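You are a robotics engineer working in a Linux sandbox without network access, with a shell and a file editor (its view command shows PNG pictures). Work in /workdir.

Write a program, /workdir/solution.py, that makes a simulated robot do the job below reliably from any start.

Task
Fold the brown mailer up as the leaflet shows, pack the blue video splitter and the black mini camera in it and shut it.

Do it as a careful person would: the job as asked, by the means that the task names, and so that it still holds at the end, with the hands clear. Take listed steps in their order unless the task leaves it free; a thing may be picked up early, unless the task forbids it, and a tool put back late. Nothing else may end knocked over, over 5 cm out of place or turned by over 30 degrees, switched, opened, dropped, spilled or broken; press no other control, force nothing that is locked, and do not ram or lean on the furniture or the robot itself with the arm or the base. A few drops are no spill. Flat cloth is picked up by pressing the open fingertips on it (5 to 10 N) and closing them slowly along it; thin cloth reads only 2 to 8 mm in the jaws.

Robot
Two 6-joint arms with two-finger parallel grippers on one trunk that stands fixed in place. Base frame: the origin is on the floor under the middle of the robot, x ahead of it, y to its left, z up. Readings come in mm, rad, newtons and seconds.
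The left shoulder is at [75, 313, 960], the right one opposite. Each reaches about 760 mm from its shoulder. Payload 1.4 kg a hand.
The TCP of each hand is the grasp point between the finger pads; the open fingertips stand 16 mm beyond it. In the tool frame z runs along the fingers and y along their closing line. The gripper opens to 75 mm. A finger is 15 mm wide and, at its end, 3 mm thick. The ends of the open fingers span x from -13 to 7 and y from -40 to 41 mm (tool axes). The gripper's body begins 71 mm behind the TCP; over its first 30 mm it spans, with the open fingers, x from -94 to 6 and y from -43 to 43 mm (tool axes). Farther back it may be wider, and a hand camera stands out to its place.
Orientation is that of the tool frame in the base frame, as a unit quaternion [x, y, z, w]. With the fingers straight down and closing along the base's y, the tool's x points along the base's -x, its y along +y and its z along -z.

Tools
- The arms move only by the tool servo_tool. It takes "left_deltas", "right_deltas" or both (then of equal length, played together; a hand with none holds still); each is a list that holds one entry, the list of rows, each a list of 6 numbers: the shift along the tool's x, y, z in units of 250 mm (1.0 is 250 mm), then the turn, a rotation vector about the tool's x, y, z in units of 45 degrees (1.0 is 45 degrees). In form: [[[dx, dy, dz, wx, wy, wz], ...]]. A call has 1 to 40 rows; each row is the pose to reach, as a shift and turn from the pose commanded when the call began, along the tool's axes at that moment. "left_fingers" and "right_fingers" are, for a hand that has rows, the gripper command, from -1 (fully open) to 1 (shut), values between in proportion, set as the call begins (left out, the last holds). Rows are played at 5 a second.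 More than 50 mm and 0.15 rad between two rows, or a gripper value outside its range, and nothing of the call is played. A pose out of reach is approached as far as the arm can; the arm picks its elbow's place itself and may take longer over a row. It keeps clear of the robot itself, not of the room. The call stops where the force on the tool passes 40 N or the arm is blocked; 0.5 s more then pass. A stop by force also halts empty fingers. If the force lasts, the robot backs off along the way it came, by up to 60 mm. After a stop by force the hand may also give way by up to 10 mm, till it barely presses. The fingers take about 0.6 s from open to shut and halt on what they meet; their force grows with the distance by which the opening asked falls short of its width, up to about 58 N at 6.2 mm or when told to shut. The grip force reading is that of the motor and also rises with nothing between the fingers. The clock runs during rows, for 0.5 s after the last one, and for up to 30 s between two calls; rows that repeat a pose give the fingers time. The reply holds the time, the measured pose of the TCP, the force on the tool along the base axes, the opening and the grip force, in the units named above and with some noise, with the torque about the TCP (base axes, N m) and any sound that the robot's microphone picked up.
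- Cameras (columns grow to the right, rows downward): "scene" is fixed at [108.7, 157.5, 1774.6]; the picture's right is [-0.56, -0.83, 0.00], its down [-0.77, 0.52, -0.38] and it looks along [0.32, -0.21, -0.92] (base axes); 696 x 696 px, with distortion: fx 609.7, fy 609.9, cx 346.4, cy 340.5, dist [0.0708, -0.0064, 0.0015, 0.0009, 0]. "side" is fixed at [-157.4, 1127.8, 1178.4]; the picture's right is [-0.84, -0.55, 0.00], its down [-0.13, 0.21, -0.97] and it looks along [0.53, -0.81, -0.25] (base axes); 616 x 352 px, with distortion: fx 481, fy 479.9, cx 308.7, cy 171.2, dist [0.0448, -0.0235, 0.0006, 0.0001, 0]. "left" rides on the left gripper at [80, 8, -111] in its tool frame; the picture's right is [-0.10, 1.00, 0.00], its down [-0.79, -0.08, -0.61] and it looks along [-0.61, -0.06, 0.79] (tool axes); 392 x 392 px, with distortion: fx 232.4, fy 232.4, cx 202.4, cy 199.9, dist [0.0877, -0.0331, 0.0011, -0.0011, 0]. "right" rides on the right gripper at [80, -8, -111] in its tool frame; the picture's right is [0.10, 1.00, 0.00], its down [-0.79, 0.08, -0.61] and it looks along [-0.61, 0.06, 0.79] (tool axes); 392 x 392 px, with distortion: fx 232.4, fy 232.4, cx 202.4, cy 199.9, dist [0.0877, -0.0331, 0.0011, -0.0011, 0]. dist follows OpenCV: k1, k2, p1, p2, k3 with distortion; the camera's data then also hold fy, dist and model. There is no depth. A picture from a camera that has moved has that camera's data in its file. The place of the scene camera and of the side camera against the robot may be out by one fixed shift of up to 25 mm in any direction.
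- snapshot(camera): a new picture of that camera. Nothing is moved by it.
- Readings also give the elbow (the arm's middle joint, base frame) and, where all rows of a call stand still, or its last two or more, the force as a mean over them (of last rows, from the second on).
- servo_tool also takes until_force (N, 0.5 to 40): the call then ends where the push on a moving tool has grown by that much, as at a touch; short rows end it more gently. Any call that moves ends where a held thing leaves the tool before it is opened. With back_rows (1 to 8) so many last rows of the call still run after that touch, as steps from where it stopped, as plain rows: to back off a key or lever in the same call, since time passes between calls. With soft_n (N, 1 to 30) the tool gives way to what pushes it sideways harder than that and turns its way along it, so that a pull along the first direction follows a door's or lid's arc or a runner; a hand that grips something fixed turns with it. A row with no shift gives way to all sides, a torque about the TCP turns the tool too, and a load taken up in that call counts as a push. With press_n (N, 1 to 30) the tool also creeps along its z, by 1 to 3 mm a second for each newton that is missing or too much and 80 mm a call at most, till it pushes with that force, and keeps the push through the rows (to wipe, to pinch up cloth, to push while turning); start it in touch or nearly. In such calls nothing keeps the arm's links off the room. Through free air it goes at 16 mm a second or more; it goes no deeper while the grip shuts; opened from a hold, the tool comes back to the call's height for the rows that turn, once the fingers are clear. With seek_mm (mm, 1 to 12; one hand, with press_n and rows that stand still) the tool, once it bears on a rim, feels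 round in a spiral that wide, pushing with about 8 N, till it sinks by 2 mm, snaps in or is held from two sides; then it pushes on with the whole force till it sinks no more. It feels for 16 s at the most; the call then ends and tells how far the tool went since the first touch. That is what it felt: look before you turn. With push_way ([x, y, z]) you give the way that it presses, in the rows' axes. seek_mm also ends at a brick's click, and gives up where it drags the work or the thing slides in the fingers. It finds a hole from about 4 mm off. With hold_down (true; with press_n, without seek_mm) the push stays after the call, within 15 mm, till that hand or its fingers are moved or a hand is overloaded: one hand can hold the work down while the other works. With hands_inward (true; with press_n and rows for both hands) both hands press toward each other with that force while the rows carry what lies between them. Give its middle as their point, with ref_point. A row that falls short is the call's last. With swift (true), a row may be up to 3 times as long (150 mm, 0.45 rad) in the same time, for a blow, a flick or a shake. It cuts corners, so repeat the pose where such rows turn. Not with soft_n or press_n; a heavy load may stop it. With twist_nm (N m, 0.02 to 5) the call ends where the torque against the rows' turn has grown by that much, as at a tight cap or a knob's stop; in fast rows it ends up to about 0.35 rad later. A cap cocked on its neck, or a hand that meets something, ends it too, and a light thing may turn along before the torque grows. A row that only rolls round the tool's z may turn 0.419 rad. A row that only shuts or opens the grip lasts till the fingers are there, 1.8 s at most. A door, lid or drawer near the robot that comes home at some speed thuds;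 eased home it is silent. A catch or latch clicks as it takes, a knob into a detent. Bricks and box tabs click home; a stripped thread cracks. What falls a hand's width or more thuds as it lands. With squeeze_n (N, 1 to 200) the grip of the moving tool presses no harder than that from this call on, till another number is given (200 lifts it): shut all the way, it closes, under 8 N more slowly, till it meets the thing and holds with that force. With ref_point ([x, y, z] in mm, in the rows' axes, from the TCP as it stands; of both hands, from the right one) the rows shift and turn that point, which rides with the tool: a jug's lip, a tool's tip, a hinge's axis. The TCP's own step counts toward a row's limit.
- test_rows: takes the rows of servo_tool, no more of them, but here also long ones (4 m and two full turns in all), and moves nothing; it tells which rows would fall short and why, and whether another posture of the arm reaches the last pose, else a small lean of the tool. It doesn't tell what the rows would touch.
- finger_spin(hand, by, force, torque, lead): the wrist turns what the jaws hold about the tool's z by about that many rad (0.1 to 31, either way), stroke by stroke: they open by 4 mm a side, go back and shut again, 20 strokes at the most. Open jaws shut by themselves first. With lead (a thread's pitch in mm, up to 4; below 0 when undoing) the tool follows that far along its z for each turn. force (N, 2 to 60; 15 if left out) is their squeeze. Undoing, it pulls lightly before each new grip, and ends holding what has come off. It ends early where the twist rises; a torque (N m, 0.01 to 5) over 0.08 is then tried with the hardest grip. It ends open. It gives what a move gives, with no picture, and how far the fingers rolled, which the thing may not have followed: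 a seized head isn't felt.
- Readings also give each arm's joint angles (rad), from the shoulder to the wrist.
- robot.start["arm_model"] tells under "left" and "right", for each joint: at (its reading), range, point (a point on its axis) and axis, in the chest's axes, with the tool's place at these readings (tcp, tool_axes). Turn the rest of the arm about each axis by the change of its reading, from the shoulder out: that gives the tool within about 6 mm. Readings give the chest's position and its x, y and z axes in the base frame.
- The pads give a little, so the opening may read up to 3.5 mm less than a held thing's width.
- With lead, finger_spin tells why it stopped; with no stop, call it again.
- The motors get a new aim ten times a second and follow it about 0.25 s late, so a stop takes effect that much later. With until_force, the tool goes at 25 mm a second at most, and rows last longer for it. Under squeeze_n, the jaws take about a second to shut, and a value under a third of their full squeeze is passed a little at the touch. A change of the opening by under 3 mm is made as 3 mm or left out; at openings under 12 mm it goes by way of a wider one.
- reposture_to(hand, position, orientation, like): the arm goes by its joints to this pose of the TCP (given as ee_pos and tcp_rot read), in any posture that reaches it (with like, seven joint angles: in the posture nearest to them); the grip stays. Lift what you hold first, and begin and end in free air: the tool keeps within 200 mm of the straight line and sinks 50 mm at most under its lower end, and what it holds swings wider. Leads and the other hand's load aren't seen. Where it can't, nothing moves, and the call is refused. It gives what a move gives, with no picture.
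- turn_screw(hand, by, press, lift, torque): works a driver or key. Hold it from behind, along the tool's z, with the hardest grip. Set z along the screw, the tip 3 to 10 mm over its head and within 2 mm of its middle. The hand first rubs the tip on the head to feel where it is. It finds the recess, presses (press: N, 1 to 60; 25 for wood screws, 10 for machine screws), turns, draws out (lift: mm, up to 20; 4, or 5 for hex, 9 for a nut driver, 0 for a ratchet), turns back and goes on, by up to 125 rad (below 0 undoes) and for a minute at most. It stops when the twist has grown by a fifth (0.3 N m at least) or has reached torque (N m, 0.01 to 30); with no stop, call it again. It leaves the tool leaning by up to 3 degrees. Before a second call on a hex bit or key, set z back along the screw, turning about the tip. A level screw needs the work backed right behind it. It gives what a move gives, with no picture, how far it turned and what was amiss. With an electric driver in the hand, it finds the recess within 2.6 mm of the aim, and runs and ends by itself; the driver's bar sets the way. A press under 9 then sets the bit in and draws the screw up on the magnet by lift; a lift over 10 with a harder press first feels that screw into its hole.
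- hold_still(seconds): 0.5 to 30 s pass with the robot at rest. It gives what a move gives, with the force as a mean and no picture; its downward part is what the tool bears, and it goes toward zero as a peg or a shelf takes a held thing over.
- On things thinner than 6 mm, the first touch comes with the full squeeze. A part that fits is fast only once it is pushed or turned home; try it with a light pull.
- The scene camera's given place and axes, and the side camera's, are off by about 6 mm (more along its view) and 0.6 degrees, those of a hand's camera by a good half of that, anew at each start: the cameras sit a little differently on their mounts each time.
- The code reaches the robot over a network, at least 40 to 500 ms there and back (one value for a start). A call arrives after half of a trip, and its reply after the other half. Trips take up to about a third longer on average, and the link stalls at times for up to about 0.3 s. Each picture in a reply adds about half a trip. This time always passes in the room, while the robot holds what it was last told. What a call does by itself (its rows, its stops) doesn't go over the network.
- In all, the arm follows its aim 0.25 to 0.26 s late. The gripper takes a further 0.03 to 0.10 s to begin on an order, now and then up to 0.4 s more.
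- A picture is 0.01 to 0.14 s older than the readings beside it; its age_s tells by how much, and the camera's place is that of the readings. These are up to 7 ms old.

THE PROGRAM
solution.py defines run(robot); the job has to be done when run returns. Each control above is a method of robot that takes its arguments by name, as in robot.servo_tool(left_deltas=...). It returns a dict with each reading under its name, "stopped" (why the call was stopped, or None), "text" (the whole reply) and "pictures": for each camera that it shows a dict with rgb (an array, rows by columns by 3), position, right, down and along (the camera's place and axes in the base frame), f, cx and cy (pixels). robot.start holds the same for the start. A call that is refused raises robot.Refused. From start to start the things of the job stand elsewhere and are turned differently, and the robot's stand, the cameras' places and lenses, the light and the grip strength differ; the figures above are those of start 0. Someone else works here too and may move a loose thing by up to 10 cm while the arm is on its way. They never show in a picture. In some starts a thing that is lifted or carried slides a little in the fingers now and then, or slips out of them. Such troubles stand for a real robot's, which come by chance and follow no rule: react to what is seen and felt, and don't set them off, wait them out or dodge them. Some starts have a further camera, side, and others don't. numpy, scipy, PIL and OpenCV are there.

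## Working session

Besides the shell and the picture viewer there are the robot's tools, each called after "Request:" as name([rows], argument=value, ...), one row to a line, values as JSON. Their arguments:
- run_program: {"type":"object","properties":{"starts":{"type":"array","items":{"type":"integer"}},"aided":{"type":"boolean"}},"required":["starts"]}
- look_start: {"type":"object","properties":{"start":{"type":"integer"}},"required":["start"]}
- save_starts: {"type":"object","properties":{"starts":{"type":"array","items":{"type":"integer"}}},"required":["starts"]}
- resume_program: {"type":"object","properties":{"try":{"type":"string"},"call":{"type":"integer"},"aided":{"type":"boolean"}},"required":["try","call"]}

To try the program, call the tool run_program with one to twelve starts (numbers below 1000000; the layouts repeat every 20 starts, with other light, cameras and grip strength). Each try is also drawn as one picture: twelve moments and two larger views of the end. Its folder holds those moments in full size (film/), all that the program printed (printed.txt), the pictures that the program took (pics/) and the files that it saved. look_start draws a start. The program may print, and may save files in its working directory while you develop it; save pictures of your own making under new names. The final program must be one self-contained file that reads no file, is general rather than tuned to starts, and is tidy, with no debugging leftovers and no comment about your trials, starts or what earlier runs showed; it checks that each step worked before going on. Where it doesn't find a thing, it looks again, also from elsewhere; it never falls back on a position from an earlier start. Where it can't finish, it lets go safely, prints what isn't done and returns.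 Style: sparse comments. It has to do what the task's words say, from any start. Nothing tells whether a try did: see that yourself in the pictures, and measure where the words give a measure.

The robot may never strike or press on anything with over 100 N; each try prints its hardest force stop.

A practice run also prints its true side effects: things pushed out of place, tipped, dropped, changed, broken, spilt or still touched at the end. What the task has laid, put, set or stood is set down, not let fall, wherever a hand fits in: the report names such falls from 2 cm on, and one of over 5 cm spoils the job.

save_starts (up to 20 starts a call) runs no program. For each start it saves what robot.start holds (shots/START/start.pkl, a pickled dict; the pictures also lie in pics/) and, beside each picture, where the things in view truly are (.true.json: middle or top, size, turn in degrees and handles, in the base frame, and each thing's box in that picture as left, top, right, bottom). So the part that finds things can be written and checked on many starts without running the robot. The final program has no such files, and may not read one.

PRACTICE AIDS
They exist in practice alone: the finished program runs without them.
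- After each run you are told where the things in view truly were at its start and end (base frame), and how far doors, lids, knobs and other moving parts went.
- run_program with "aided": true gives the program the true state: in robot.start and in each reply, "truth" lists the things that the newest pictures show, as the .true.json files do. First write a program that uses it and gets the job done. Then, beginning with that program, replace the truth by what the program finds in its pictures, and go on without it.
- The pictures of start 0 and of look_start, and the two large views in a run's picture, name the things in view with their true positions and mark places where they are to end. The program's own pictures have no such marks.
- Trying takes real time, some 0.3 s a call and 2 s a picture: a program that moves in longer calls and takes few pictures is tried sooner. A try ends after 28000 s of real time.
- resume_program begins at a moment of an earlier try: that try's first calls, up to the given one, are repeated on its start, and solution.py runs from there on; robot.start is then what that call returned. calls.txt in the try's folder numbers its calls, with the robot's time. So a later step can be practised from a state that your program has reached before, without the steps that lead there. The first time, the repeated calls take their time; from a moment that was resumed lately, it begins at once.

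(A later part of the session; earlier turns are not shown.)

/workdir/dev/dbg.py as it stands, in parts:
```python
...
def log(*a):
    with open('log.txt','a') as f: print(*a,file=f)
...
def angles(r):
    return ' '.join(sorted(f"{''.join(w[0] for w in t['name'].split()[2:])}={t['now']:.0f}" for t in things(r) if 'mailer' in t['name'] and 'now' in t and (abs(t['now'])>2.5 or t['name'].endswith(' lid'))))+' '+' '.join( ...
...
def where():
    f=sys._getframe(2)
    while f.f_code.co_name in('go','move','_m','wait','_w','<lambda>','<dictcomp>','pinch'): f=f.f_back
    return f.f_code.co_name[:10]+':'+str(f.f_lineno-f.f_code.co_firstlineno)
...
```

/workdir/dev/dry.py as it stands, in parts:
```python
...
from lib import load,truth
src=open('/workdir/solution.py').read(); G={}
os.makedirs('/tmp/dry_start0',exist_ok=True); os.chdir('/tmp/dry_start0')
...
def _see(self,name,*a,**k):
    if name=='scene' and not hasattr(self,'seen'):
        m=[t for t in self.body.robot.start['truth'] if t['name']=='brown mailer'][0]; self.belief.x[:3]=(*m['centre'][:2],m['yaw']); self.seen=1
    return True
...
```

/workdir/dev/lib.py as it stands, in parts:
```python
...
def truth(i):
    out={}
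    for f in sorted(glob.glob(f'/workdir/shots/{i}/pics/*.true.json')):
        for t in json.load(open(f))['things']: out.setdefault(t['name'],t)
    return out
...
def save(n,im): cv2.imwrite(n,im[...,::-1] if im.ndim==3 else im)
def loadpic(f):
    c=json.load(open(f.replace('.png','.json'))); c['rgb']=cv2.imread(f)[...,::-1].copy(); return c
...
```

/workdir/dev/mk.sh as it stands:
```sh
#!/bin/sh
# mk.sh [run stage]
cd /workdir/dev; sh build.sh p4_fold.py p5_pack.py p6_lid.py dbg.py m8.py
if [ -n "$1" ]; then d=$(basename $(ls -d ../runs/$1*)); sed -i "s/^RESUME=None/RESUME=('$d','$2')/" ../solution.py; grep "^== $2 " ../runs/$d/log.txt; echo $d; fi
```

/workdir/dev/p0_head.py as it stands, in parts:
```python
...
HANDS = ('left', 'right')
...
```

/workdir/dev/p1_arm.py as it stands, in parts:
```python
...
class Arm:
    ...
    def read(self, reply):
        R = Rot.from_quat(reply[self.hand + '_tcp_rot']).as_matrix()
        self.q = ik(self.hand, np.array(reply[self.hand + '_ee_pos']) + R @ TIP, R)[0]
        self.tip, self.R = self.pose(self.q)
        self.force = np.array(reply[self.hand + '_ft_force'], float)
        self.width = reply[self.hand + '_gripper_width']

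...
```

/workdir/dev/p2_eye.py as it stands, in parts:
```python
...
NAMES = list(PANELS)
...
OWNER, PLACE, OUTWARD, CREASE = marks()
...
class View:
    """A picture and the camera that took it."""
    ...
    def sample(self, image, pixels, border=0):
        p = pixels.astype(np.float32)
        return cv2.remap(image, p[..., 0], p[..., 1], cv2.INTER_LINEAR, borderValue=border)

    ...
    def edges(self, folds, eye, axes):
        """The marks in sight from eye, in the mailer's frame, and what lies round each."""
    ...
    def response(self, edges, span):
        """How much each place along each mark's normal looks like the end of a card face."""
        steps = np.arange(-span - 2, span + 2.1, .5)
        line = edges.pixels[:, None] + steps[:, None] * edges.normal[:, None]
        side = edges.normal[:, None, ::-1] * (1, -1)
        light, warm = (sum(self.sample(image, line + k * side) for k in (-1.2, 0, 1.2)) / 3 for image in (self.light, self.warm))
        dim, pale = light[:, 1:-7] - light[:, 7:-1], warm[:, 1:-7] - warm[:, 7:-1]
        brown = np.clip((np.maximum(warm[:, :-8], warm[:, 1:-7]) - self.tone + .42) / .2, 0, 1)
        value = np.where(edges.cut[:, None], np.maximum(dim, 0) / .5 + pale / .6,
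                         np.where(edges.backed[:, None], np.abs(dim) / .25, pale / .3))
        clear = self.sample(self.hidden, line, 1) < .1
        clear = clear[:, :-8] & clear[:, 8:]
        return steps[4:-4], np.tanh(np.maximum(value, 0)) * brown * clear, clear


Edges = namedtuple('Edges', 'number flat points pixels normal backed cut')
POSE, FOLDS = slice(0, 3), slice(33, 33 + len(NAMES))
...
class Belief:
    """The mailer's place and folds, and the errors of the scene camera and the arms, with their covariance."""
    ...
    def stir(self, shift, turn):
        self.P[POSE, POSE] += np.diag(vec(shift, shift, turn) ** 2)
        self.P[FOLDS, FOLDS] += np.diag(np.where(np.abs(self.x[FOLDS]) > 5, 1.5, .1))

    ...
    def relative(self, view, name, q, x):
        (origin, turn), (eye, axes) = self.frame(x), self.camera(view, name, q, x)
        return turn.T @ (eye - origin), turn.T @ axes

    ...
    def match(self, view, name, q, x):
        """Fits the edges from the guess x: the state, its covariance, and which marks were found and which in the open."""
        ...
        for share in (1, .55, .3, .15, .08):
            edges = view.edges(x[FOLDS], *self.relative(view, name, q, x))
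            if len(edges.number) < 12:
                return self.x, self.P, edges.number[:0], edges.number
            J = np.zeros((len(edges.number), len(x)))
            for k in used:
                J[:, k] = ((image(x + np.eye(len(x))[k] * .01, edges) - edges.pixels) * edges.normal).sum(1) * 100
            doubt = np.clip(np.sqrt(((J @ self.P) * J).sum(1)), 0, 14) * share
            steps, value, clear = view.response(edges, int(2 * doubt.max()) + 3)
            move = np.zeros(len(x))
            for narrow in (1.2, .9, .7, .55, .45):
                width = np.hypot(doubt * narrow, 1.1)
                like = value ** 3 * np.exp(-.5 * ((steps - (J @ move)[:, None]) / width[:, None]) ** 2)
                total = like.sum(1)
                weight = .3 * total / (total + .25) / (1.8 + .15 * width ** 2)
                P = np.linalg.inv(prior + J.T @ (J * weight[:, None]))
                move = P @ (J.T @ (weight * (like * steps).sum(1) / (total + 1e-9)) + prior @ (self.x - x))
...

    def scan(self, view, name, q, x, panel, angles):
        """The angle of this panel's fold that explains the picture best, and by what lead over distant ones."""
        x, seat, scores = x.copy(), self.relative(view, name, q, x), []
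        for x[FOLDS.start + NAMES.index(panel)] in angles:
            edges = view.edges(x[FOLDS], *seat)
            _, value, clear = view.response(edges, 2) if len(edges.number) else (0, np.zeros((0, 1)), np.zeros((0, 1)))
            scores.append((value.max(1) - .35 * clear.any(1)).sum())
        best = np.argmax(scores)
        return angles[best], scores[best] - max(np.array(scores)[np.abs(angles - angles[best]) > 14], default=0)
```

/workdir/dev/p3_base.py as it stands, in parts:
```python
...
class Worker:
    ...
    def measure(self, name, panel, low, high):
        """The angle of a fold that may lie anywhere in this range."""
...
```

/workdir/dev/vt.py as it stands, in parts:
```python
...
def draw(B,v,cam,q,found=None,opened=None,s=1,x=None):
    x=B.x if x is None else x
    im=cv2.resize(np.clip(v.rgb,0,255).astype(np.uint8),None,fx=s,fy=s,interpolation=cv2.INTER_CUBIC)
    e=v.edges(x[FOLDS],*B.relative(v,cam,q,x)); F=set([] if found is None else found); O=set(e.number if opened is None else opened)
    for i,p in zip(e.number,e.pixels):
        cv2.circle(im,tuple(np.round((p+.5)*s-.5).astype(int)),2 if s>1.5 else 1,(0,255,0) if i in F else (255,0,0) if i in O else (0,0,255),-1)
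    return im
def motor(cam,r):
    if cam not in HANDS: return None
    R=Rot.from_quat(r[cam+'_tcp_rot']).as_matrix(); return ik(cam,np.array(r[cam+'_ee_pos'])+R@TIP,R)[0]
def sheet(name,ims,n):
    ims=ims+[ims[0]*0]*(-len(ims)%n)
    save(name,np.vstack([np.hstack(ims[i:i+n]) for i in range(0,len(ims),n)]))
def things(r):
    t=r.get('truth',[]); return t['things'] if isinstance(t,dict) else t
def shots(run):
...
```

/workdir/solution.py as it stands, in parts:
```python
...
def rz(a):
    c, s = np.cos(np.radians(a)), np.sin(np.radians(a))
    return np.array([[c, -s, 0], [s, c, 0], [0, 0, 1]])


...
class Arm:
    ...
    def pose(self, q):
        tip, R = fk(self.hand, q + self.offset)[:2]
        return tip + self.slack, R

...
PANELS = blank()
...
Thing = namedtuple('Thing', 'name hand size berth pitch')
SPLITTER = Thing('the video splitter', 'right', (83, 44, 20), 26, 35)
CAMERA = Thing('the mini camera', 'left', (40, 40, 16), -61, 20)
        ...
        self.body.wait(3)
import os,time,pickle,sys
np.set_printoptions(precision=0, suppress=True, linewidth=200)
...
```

View /tmp/a.png

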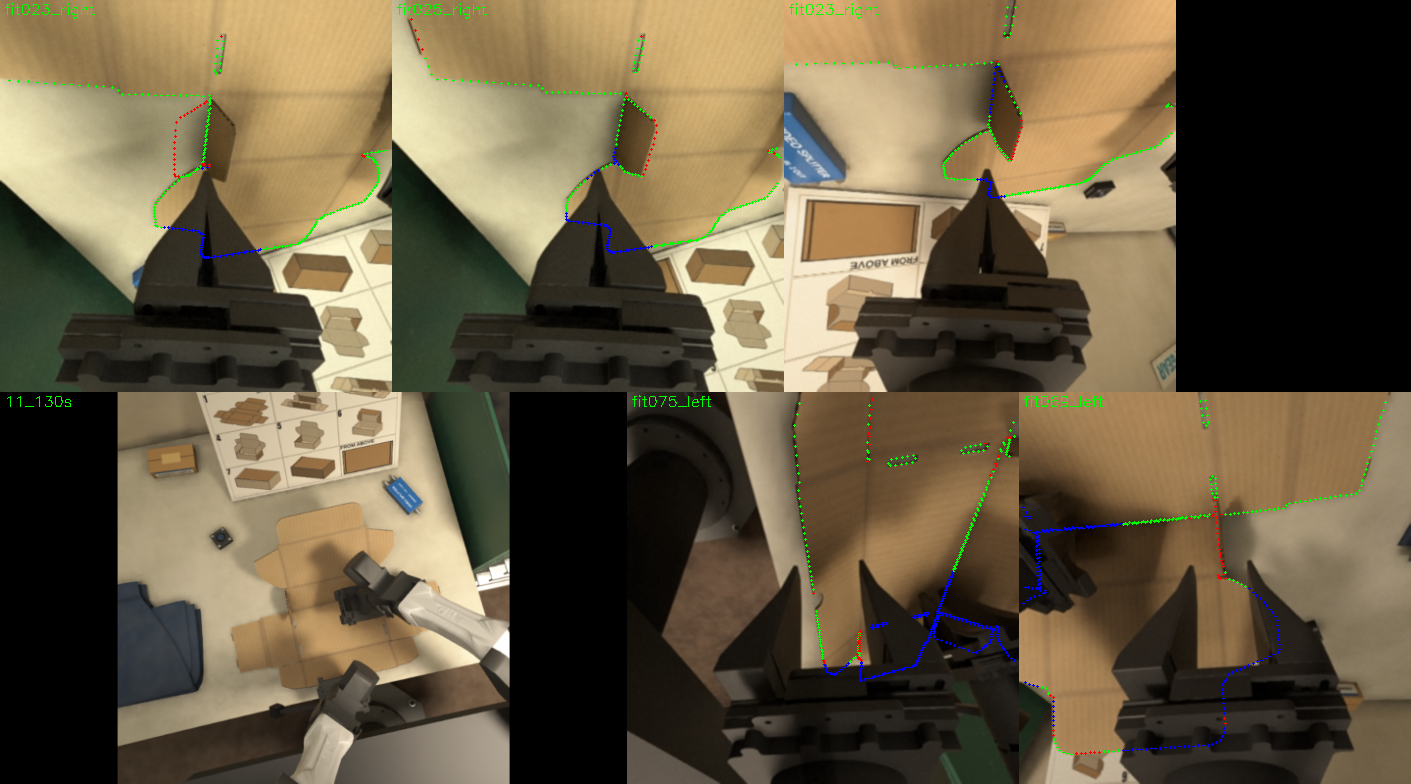

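```bash
cd /workdir/dev && cat vt.py; ls ../runs; ls ../runs/029_start0/pics | head -8; grep -c MEASURE ../runs/*/log.txt | grep -v ":0"
```

```text
import sys,glob,pickle,os,json,time
sys.path.insert(0,'/workdir/dev')
exec(''.join(open('/workdir/dev/'+f).read() for f in('p0_head.py','p1_arm.py','p2_eye.py')))
from lib import loadpic,save
np.set_printoptions(precision=1,suppress=True,linewidth=200)
def draw(B,v,cam,q,found=None,opened=None,s=1,x=None):
    x=B.x if x is None else x
    im=cv2.resize(np.clip(v.rgb,0,255).astype(np.uint8),None,fx=s,fy=s,interpolation=cv2.INTER_CUBIC)
    e=v.edges(x[FOLDS],*B.relative(v,cam,q,x)); F=set([] if found is None else found); O=set(e.number if opened is None else opened)
    for i,p in zip(e.number,e.pixels):
        cv2.circle(im,tuple(np.round((p+.5)*s-.5).astype(int)),2 if s>1.5 else 1,(0,255,0) if i in F else (255,0,0) if i in O else (0,0,255),-1)
    return im
def motor(cam,r):
    if cam not in HANDS: return None
    R=Rot.from_quat(r[cam+'_tcp_rot']).as_matrix(); return ik(cam,np.array(r[cam+'_ee_pos'])+R@TIP,R)[0]
def sheet(name,ims,n):
    ims=ims+[ims[0]*0]*(-len(ims)%n)
    save(name,np.vstack([np.hstack(ims[i:i+n]) for i in range(0,len(ims),n)]))
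def things(r):
    t=r.get('truth',[]); return t['things'] if isinstance(t,dict) else t
def shots(run):
    REC=pickle.load(open(run+'/log.pkl','rb')); out=[]
    files=sorted(f for f in glob.glob(run+'/pics/*.png') if not os.path.basename(f).startswith('000'))
    snaps=[i for i,e in enumerate(REC) if e['call']=='snapshot']
    for f,i in zip(files,snaps):
        cam=REC[i]['args']['camera']; assert cam in f
        out.append((f,cam,REC[i],[e for e in REC[:i] if e['call']!='snapshot'][-1]))
    return out
002_start0
003_start0
004_start0
004_start20
004_start40
004_start60
005_start0
005_start20
005_start40
005_start60
006_start0
006_start20
006_start40
007_start0
007_start20
007_start40
008_start0
008_start20
008_start40
008_start60
009_start0
009_start20
009_start3
010_start0
010_start20
010_start40
010_start60
011_start0
011_start17
011_start4
012_start0
012_start37
013_start0
013_start2
013_start4
014_start0
014_start19
014_start20
014_start39
015_start0
015_start2
015_start4
016_start0
016_start13
017_start13
018_start13
019_start13
020_start13
021_start13
022_start13
023_start13
024_start13
025_start13
026_start13
027_start13
028_start13
029_start0
029_start1
029_start11
029_start4
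000_left.json
000_left.png
000_right.json
000_right.png
000_scene.json
000_scene.png
000_side.json
000_side.png
../runs/013_start0/log.txt:11
../runs/013_start2/log.txt:11
../runs/013_start4/log.txt:11
../runs/015_start0/log.txt:11
../runs/015_start2/log.txt:11
../runs/015_start4/log.txt:11
../runs/016_start0/log.txt:8
../runs/016_start13/log.txt:14
../runs/017_start13/log.txt:4
../runs/018_start13/log.txt:4
../runs/019_start13/log.txt:4
../runs/020_start13/log.txt:4
../runs/021_start13/log.txt:4
../runs/029_start0/log.txt:8
../runs/029_start1/log.txt:8
../runs/029_start11/log.txt:8
../runs/029_start4/log.txt:7
```

```bash
cd /workdir/dev && cat > mt.py <<'E'
# offline test of measure()
import sys,re
exec(open('/workdir/dev/vt.py').read())
TRUE={'front wall':'front','back wall':'back','tuck flap':'flap','lid':'lid'}
for _h in HANDS: TRUE.update({_h+' front ear':_h+' front ear',_h+' back ear':_h+' back ear',_h+' lid wing':_h+' wing',_h+' outer wall':_h+' outer',_h+' wall top':_h+' top',_h+' inner wall':_h+' inner'})
def true_folds(r): return {TRUE[t['name'][13:]]:t['now'] for t in things(r) if t['name'][13:] in TRUE and 'mailer' in t['name'] and 'now' in t}
def cases(run):
    L=open(run+'/log.txt').read().split('\n'); S=shots(run); out=[]
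    for i,l in enumerate(L):
        m=re.match(r'\s+MEASURE (\w+) (.*?) (-?\d+) true (\S+)',l)
        if not m: continue
        nxt=next((re.search(r'#(\d+)|call (\d+)',x) for x in L[i:] if re.search(r'#(\d+)|call (\d+)',x)),None)
        n=int(nxt[1])-1 if nxt[1] else int(nxt[2])
        c=[s for s in S if s[2]['n']<=n and s[1]==m[1]]
        if c and m[4]!='nan': out.append((c[-1],m[2],float(m[4])))
    return out
if __name__=='__main__':
  for run in sys.argv[1:]:
    for run in sorted(glob.glob('/workdir/runs/'+run+'*')):
      for (f,cam,e,prev),panel,t in cases(run):
        B=Belief()
        if len(e['belief'][0])!=len(B.x): continue
        B.x,B.P,B.mount=e['belief'][0].copy(),e['belief'][1].copy(),e['belief'][2]
        v=View(loadpic(f)); q=motor(cam,prev['r'])
        B.stir(5,2); fit=B.match(v,cam,q,B.x); B.x=fit[0]
        a,lead=B.scan(v,cam,q,B.x,panel,np.arange(0,121,3.))
        print(os.path.basename(run),e['n'],cam,panel,'true %.0f got %.0f lead %.1f'%(t,a,lead),'WRONG' if abs(a-t)>8 else '')
E
python3 mt.py 015 016 017 020 021 029 > /tmp/m0.txt; grep -c . /tmp/m0.txt; grep WRONG /tmp/m0.txt; awk '{for(i=1;i<=NF;i++) if($i=="lead" && $(i+1)<4) print}' /tmp/m0.txt | grep -v WRONG
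```

```text
89
015_start0 33 left left back ear true 94 got 51 lead 1.2 WRONG
015_start2 21 right right back ear true 93 got 51 lead 2.6 WRONG
015_start4 80 left front true 60 got 69 lead 11.0 WRONG
015_start4 91 right right front ear true 1 got 30 lead 1.4 WRONG
015_start4 104 left left front ear true 1 got 39 lead 5.3 WRONG
016_start0 21 right right back ear true 94 got 51 lead 0.1 WRONG
016_start13 21 right right back ear true 94 got 51 lead 2.2 WRONG
016_start13 33 left left back ear true 94 got 51 lead 2.7 WRONG
016_start13 69 left front true 83 got 60 lead 3.3 WRONG
029_start0 23 right right back ear true 93 got 48 lead 0.1 WRONG
029_start0 28 right right back ear true 98 got 51 lead 1.5 WRONG
029_start0 30 right right back ear true 98 got 51 lead 1.4 WRONG
029_start0 33 right right back ear true 101 got 51 lead 1.3 WRONG
029_start0 35 right right back ear true 101 got 54 lead 2.1 WRONG
029_start0 38 right right back ear true 102 got 51 lead 1.0 WRONG
029_start1 23 right right back ear true 92 got 51 lead 1.9 WRONG
029_start1 28 right right back ear true 97 got 51 lead 3.8 WRONG
029_start1 30 right right back ear true 97 got 57 lead 0.2 WRONG
029_start1 33 right right back ear true 100 got 54 lead 1.6 WRONG
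029_start1 38 right right back ear true 102 got 54 lead 0.1 WRONG
029_start11 23 right right back ear true 93 got 51 lead 0.8 WRONG
029_start11 28 right right back ear true 98 got 51 lead 2.3 WRONG
029_start11 30 right right back ear true 98 got 51 lead 0.2 WRONG
029_start11 33 right right back ear true 101 got 54 lead 2.1 WRONG
029_start11 35 right right back ear true 101 got 54 lead 1.1 WRONG
029_start11 38 right right back ear true 102 got 51 lead 1.9 WRONG
015_start0 21 right right back ear true 94 got 96 lead 0.7 
015_start2 33 left left back ear true 93 got 96 lead 0.3 
015_start4 33 left left back ear true 93 got 96 lead 3.5 
016_start0 33 left left back ear true 94 got 96 lead 0.4 
016_start13 60 left back true 45 got 45 lead 3.5 
029_start0 25 right right back ear true 93 got 99 lead 1.3 
029_start1 25 right right back ear true 92 got 96 lead 2.5 
029_start1 35 right right back ear true 100 got 102 lead 0.1 
029_start11 25 right right back ear true 93 got 96 lead 0.9 
```

```bash
cd /workdir/dev && cp p2_eye.py old/p2_eye_029.py && python3 - <<'E'
s=open('p2_eye.py').read()
old=s[s.index("        value = np.where(edges.cut[:, None]"):s.index("Edges = namedtuple")]
new='''        value = np.where(edges.cut[:, None], np.maximum(dim, 0) / .5 + pale / .6, np.where(edges.backed[:, None], dim / .25, pale / .3))
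        value = np.maximum(value, -dim / .25 * edges.backed[:, None])
        clear = self.sample(self.hidden, line, 1) < .1
        clear = clear[:, :-8] & clear[:, 8:]
        return steps[4:-4], np.tanh(np.maximum(value, 0)) * brown * clear, clear, brown


'''
s=s.replace(old,new).replace("steps, value, clear = view.response(edges, int(2 * doubt.max()) + 3)","steps, value, clear, _ = view.response(edges, int(2 * doubt.max()) + 3)")
old=s[s.index("            _, value, clear = view.response(edges, 2)"):s.index("        best = np.argmax(scores)")]
new='''            _, value, clear, brown = view.response(edges, 2) if len(edges.number) else np.zeros((4, 0, 1))
            scores.append((value.max(1) - (1.35 - brown.max(1) - .15 * edges.backed) * clear.any(1)).sum())
'''
s=s.replace(old,new)
open('p2_eye.py','w').write(s)
E
python3 mt.py 015 016 017 020 021 029 > /tmp/m1.txt; grep -c . /tmp/m1.txt; grep WRONG /tmp/m1.txt; awk '{for(i=1;i<=NF;i++) if($i=="lead" && $(i+1)<6) print}' /tmp/m1.txt | grep -v WRONG; grep "back ear" /tmp/m1.txt | awk '{printf "%s/%s/%s ",$8,$10,$12}'
```

```text
89
015_start0 104 left left front ear true 0 got 9 lead 9.4 WRONG
015_start4 80 left front true 60 got 69 lead 20.1 WRONG
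015_start4 91 right right front ear true 1 got 30 lead 3.3 WRONG
015_start4 104 left left front ear true 1 got 39 lead 9.0 WRONG
016_start0 66 left front true 8 got 24 lead 3.8 WRONG
029_start4 75 left front true 26 got 45 lead 5.7 WRONG
015_start0 18 right right back ear true 26 got 21 lead 3.1 
015_start2 98 left left front ear true 0 got 3 lead 5.7 
016_start0 18 right right back ear true 22 got 21 lead 3.6 
016_start13 60 left back true 45 got 45 lead 3.1 
016_start13 66 left front true 31 got 36 lead 3.5 
029_start0 20 right right back ear true 22 got 21 lead 5.0 
029_start11 20 right right back ear true 27 got 24 lead 4.6 
029_start4 69 left back true 46 got 45 lead 2.2 
26/21/3.1 94/96/14.8 24/24/7.7 94/99/11.5 21/21/7.2 93/96/13.6 27/27/6.5 93/96/14.4 22/24/8.2 94/96/21.1 23/24/8.6 93/96/17.7 22/21/3.6 94/96/14.3 25/24/9.2 94/96/12.2 23/24/6.7 94/96/13.4 21/21/8.0 94/96/11.3 22/21/5.0 93/96/14.0 93/99/17.1 98/99/12.6 98/102/13.8 101/105/14.2 101/108/12.8 102/105/14.8 22/18/9.0 92/96/14.9 92/96/14.2 97/99/13.7 97/102/15.0 100/102/14.5 100/105/14.3 102/105/17.0 27/24/4.6 93/96/15.4 93/96/12.9 98/102/14.3 98/102/14.1 101/105/13.3 101/105/13.4 102/105/16.5 18/21/6.7 94/99/18.9 19/18/8.3 92/93/16.1 
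```

```bash
cd /workdir/dev && cat > mv.py <<'E'
import sys
src=open('/workdir/dev/mt.py').read().split("if __name__")[0]; exec(src)
ims=[]
for spec in sys.argv[1:]:
    run,n=spec.split(':'); run='/workdir/runs/'+run
    for (f,cam,e,prev),panel,t in cases(run):
        if e['n']!=int(n): continue
        B=Belief(); B.x,B.P,B.mount=e['belief'][0].copy(),e['belief'][1].copy(),e['belief'][2]
        v=View(loadpic(f)); q=motor(cam,prev['r'])
        B.stir(5,2); fit=B.match(v,cam,q,B.x); B.x=fit[0]
        a,lead=B.scan(v,cam,q,B.x,panel,np.arange(0,121,3.))
        for ang in (t,a):
            x=B.x.copy(); x[FOLDS.start+NAMES.index(panel)]=ang
            ed=v.edges(x[FOLDS],*B.relative(v,cam,q,x)); _,val,cl,br=v.response(ed,2)
            im=draw(B,v,cam,q,ed.number[val.max(1)>.4],ed.number[cl.any(1)],s=1.2,x=x); cv2.putText(im,'%s %.0f'%(panel,ang),(5,20),0,.6,(255,255,0),2); ims.append(cv2.resize(im,(470,470)))
sheet('/tmp/a.png',ims,4)
E
python3 mv.py 029_start4:75 016_start0:66 016_start13:66 029_start4:69
```

```text
(no output)
```

View /tmp/a.png

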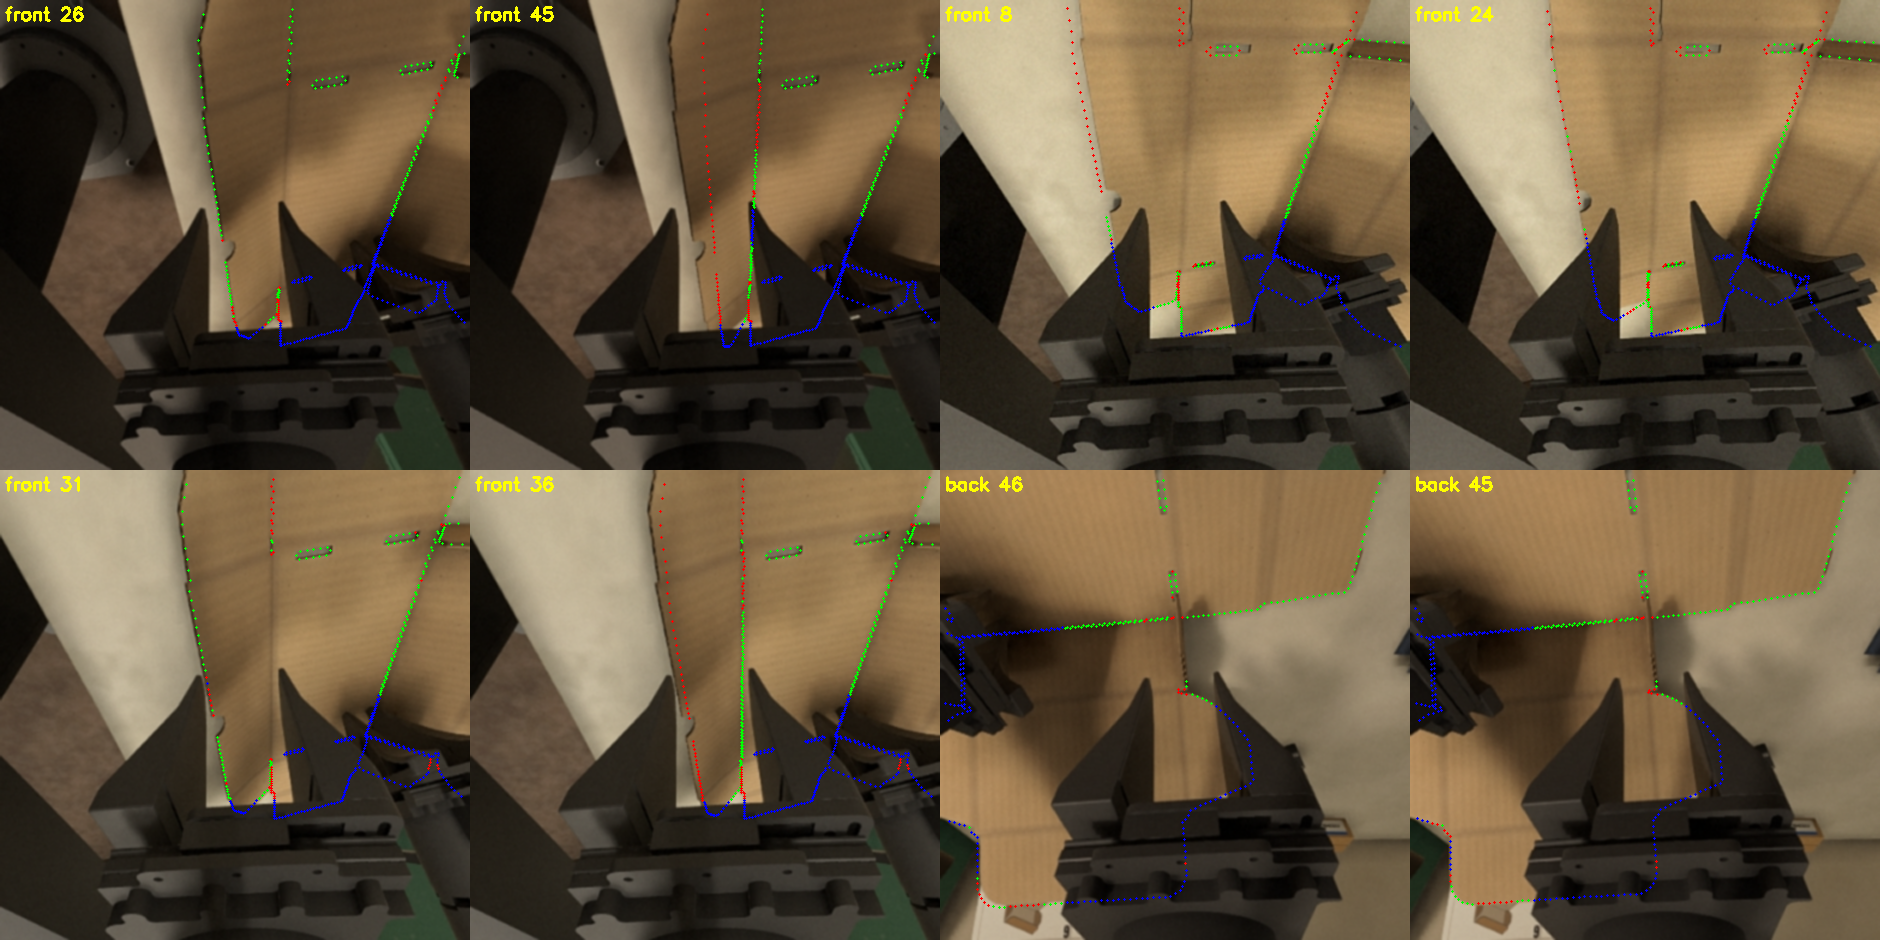

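```bash
cd /workdir/dev && python3 - <<'E'
s=open('p2_eye.py').read()
old=s[s.index("    def scan(self"):]
new='''    def scan(self, view, name, q, x, panel, angles):
        """The angle of this panel's fold that explains the picture best, and by what lead over distant ones."""
        x, seat, k, scores = x.copy(), self.relative(view, name, q, x), NAMES.index(panel), []
        for x[FOLDS.start + k] in angles:
            edges = view.edges(x[FOLDS], *seat)
            _, value, clear, brown = view.response(edges, 2) if len(edges.number) else np.zeros((4, 0, 1))
            score = value.max(1) - (1.35 - brown.max(1) - .15 * edges.backed) * clear.any(1)
            scores.append(score[CREASE[edges.number] != k].sum())
        best = np.argmax(scores)
        return angles[best], scores[best] - max(np.array(scores)[np.abs(angles - angles[best]) > 14], default=0)
'''
s=s.replace(old,new)
open('p2_eye.py','w').write(s)
E
python3 mt.py 015 016 017 020 021 029 > /tmp/m1.txt; grep -c . /tmp/m1.txt; grep WRONG /tmp/m1.txt; awk '{for(i=1;i<=NF;i++) if($i=="lead" && $(i+1)<6) print}' /tmp/m1.txt | grep -v WRONG; grep "back ear" /tmp/m1.txt | awk '{printf "%s/%s/%s ",$8,$10,$12}'; echo; grep -v "back ear" /tmp/m1.txt | cut -c1-3,11- | awk '{printf "%s | ",$0}' | sed 's/true //g;s/got //g;s/lead //g'
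```

```text
89
015_start0 104 left left front ear true 0 got 9 lead 9.4 WRONG
015_start4 80 left front true 60 got 108 lead 10.2 WRONG
015_start4 91 right right front ear true 1 got 84 lead 0.5 WRONG
015_start4 104 left left front ear true 1 got 51 lead 1.0 WRONG
016_start0 66 left front true 8 got 24 lead 3.8 WRONG
029_start4 69 left back true 46 got 120 lead 0.6 WRONG
015_start0 66 left back true 44 got 45 lead 2.8 
015_start2 98 left left front ear true 0 got 3 lead 5.7 
016_start0 60 left back true 47 got 48 lead 3.6 
016_start13 60 left back true 45 got 45 lead 3.2 
029_start4 20 right right back ear true 18 got 21 lead 5.5 
26/21/6.6 94/96/15.9 24/24/9.4 94/99/15.6 21/21/10.0 93/96/16.0 27/27/9.3 93/96/16.9 22/24/6.8 94/96/21.0 23/24/10.8 93/96/18.2 22/21/7.1 94/96/15.9 25/24/11.2 94/96/15.4 23/24/8.9 94/96/14.5 21/21/10.5 94/96/14.7 22/21/7.7 93/96/15.5 93/99/17.5 98/99/14.0 98/102/14.2 101/105/17.8 101/108/17.7 102/105/17.4 22/18/11.2 92/96/15.1 92/96/14.2 97/99/14.5 97/102/14.9 100/102/14.5 100/105/14.3 102/105/17.0 27/24/6.0 93/96/15.8 93/96/13.1 98/102/14.8 98/102/14.2 101/105/16.6 101/105/13.4 102/105/16.5 18/21/5.5 94/99/18.4 19/18/12.4 92/93/16.1 
015 66 left back 44 45 2.8  | 015 74 left front 0 0 8.7  | 015 79 left front 0 0 14.6  | 015 90 right right front ear 0 6 6.5  | 015 104 left left front ear 0 9 9.4 WRONG | 015 136 left left outer 1 0 29.5  | 015 158 right right outer 0 0 27.1  | 015 59 left back 42 42 9.4  | 015 68 left front -0 0 13.1  | 015 73 left front 1 0 14.3  | 015 84 right right front ear 0 6 7.2  | 015 98 left left front ear 0 3 5.7  | 015 130 left left outer 1 0 25.8  | 015 152 right right outer 0 0 25.2  | 015 66 left back 43 45 12.2  | 015 75 left front 21 24 21.1  | 015 80 left front 60 108 10.2 WRONG | 015 91 right right front ear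 1 84 0.5 WRONG | 015 104 left left front ear 1 51 1.0 WRONG | 015 135 left left outer -0 3 28.9  | 015 157 right right outer -0 0 21.8  | 016 60 left back 47 48 3.6  | 016 62 left front 8 3 19.1  | 016 66 left front 8 24 3.8 WRONG | 016 69 left front 8 9 10.0  | 0163 60 left back 45 45 3.2  | 0163 62 left front 14 15 17.7  | 0163 66 left front 31 30 16.5  | 0163 69 left front 83 84 20.2  | 0163 80 right right front ear 94 93 13.7  | 0163 93 left left front ear 94 93 14.1  | 0163 114 left left outer 15 15 22.7  | 0163 133 right right outer 11 12 16.3  | 0173 114 left left outer 15 15 24.1  | 0203 114 left left outer 15 15 24.1  | 0203 135 right right outer 11 12 16.0  | 0213 114 left left outer 15 15 22.4  | 0213 133 right right outer 11 15 13.6  | 029 69 left back 46 120 0.6 WRONG | 029 71 left front 16 18 16.3  | 029 75 left front 26 27 20.3  | 
```

```bash
cd /workdir/dev && sh mk.sh && cat > lay.py <<'E'
import sys; sys.path.insert(0,'/workdir/dev')
from lib import *
import matplotlib; matplotlib.use('Agg')
E
python3 -c "import matplotlib" ; cat > lay.py <<'E'
import sys; sys.path.insert(0,'/workdir/dev')
from lib import *
exec(open('/workdir/solution.py').read().split('import os,time')[0])
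SHY={0:578,1:478,2:578,3:528,4:528,5:528,6:478,7:528,8:528,9:428,10:578,11:428,12:578,13:428,14:578,15:528,16:528,17:528,18:478,19:528}
ims=[]
for i in range(20):
    T=truth(i); im=np.full((330,400,3),255,np.uint8)
    P=lambda p:np.int32(np.c_[200-np.array(p)[:,1]*.4,330-(np.array(p)[:,0]-120)*.45])
    edge=SHY[i]-786; m=T['brown mailer']; goal=(392, max(np.interp(edge, (-372, -222), (-15, 100)), edge + 322), -90)
    for pose,c in(((*m['centre'][:2],m['yaw']),(200,150,90)),(goal,(0,160,0))):
        for _,_,o in PANELS.values(): cv2.polylines(im,[P(o@rz(pose[2]).T+(pose[0],pose[1],0))],True,c,1)
    cv2.polylines(im,[P([(100,edge),(900,edge)])],False,(0,0,0),1)
    for n,t in T.items():
        if 'mailer' in n or 'size' not in t or 'centre' not in t: continue
        if t['centre'][2]<735 : continue
        s=np.array(t['size'][:2]); q=np.array([(-.5,-.5),(.5,-.5),(.5,.5),(-.5,.5)])*s
        cv2.polylines(im,[P(q@rz(t.get('yaw',0))[:2,:2].T+t['centre'][:2])],True,(0,0,255) if 'splitter' in n else (0,0,0) if 'camera' in n else (255,0,0),2 if 'splitter' in n or 'camera' in n else 1)
    cv2.putText(im,str(i),(5,20),0,.7,(0,0,0),2); cv2.rectangle(im,(0,0),(399,329),(128,128,128)); ims.append(im)
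save('/tmp/a.png',np.vstack([np.hstack(ims[i:i+5]) for i in range(0,20,5)]))
E
python3 lay.py; python3 dry.py $(seq 0 19) | grep -E "grip|^start" | awk '/^start/{print $2,s;s="";next}{s=s" | "$4" "$5" g"$6" r"$8}'
```

```text
0  | splitter 634,-148,117 g117,30,18 r22 | camera 640,245,-14 g166,40,0 r21 | camera 392,315,-25 g245,5,0 r25
1  | splitter 596,-238,-26 g154,15,0 r19 | camera 642,243,-34 g146,30,0 r35 | camera 392,238,-25 g245,5,0 r25
2  | splitter 457,-160,-155 g-155,5,-6 r22 | camera 500,337,-38 g142,5,0 r38
3  | splitter 595,-207,-154 g-154,15,-12 r22 | camera 574,293,-54 g126,10,0 r28
4  | splitter 674,-166,27 g207,35,0 r14 | camera 668,292,23 g203,35,0 r34 | camera 392,277,-25 g245,5,0 r25
5  | splitter 594,-208,28 g208,15,-12 r17 | camera 640,243,33 g123,35,0 r22 | camera 392,277,-25 g245,5,0 r25
6  | splitter 462,-241,16 g196,5,0 r38 | camera 497,252,-82 g-82,5,0 r30
7  | splitter 528,-193,146 g146,25,0 r17 | camera 570,252,-87 g-87,5,0 r31
8  | splitter 575,-218,172 g172,25,0 r15 | camera 561,218,52 g142,10,0 r37
9  | splitter 556,-280,-16 g164,5,0 r25 | camera 437,182,137 g137,35,0 r15 | camera 392,200,-25 g245,5,0 r25
10  | splitter 498,-166,-2 g178,5,0 r19 | camera 539,335,-146 g124,5,0 r38
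11  | splitter 498,-282,-8 g172,5,0 r38 | camera 403,159,109 g109,40,0 r14 | camera 392,200,-25 g245,5,0 r25
12  | splitter 557,-145,21 g201,10,0 r20 | camera 498,303,96 g186,5,0 r24
13  | splitter 643,-294,-82 g98,15,18 r19 | camera 660,191,100 g190,30,0 r6 | camera 392,200,-25 g245,5,0 r25
14  | splitter 620,-124,54 g234,15,-18 r7 | camera 486,288,45 g135,10,0 r4
15  | splitter 534,-201,-43 g137,40,6 r13 | splitter 392,-153,25 g205,20,0 r15 | camera 622,301,-115 g155,20,0 r17
16  | splitter 544,-216,-139 g-139,5,-18 r7 | camera 607,178,2 g182,25,0 r-20 | camera 392,277,-25 g245,5,0 r25
17  | splitter 632,-157,-105 g-105,10,-18 r3 | camera 455,233,6 g96,25,0 r15 | camera 392,277,-25 g245,5,0 r25
18  | splitter 589,-233,-14 g166,15,0 r31 | camera 626,153,52 g142,30,0 r35 | camera 392,238,-25 g245,5,0 r25
19  | splitter 599,-200,143 g143,15,6 r2 | camera 556,269,23 g113,5,0 r36Traceback (most recent call last):
  File "<string>", line 1, in <module>
    import matplotlib
ModuleNotFoundError: No module named 'matplotlib'
```

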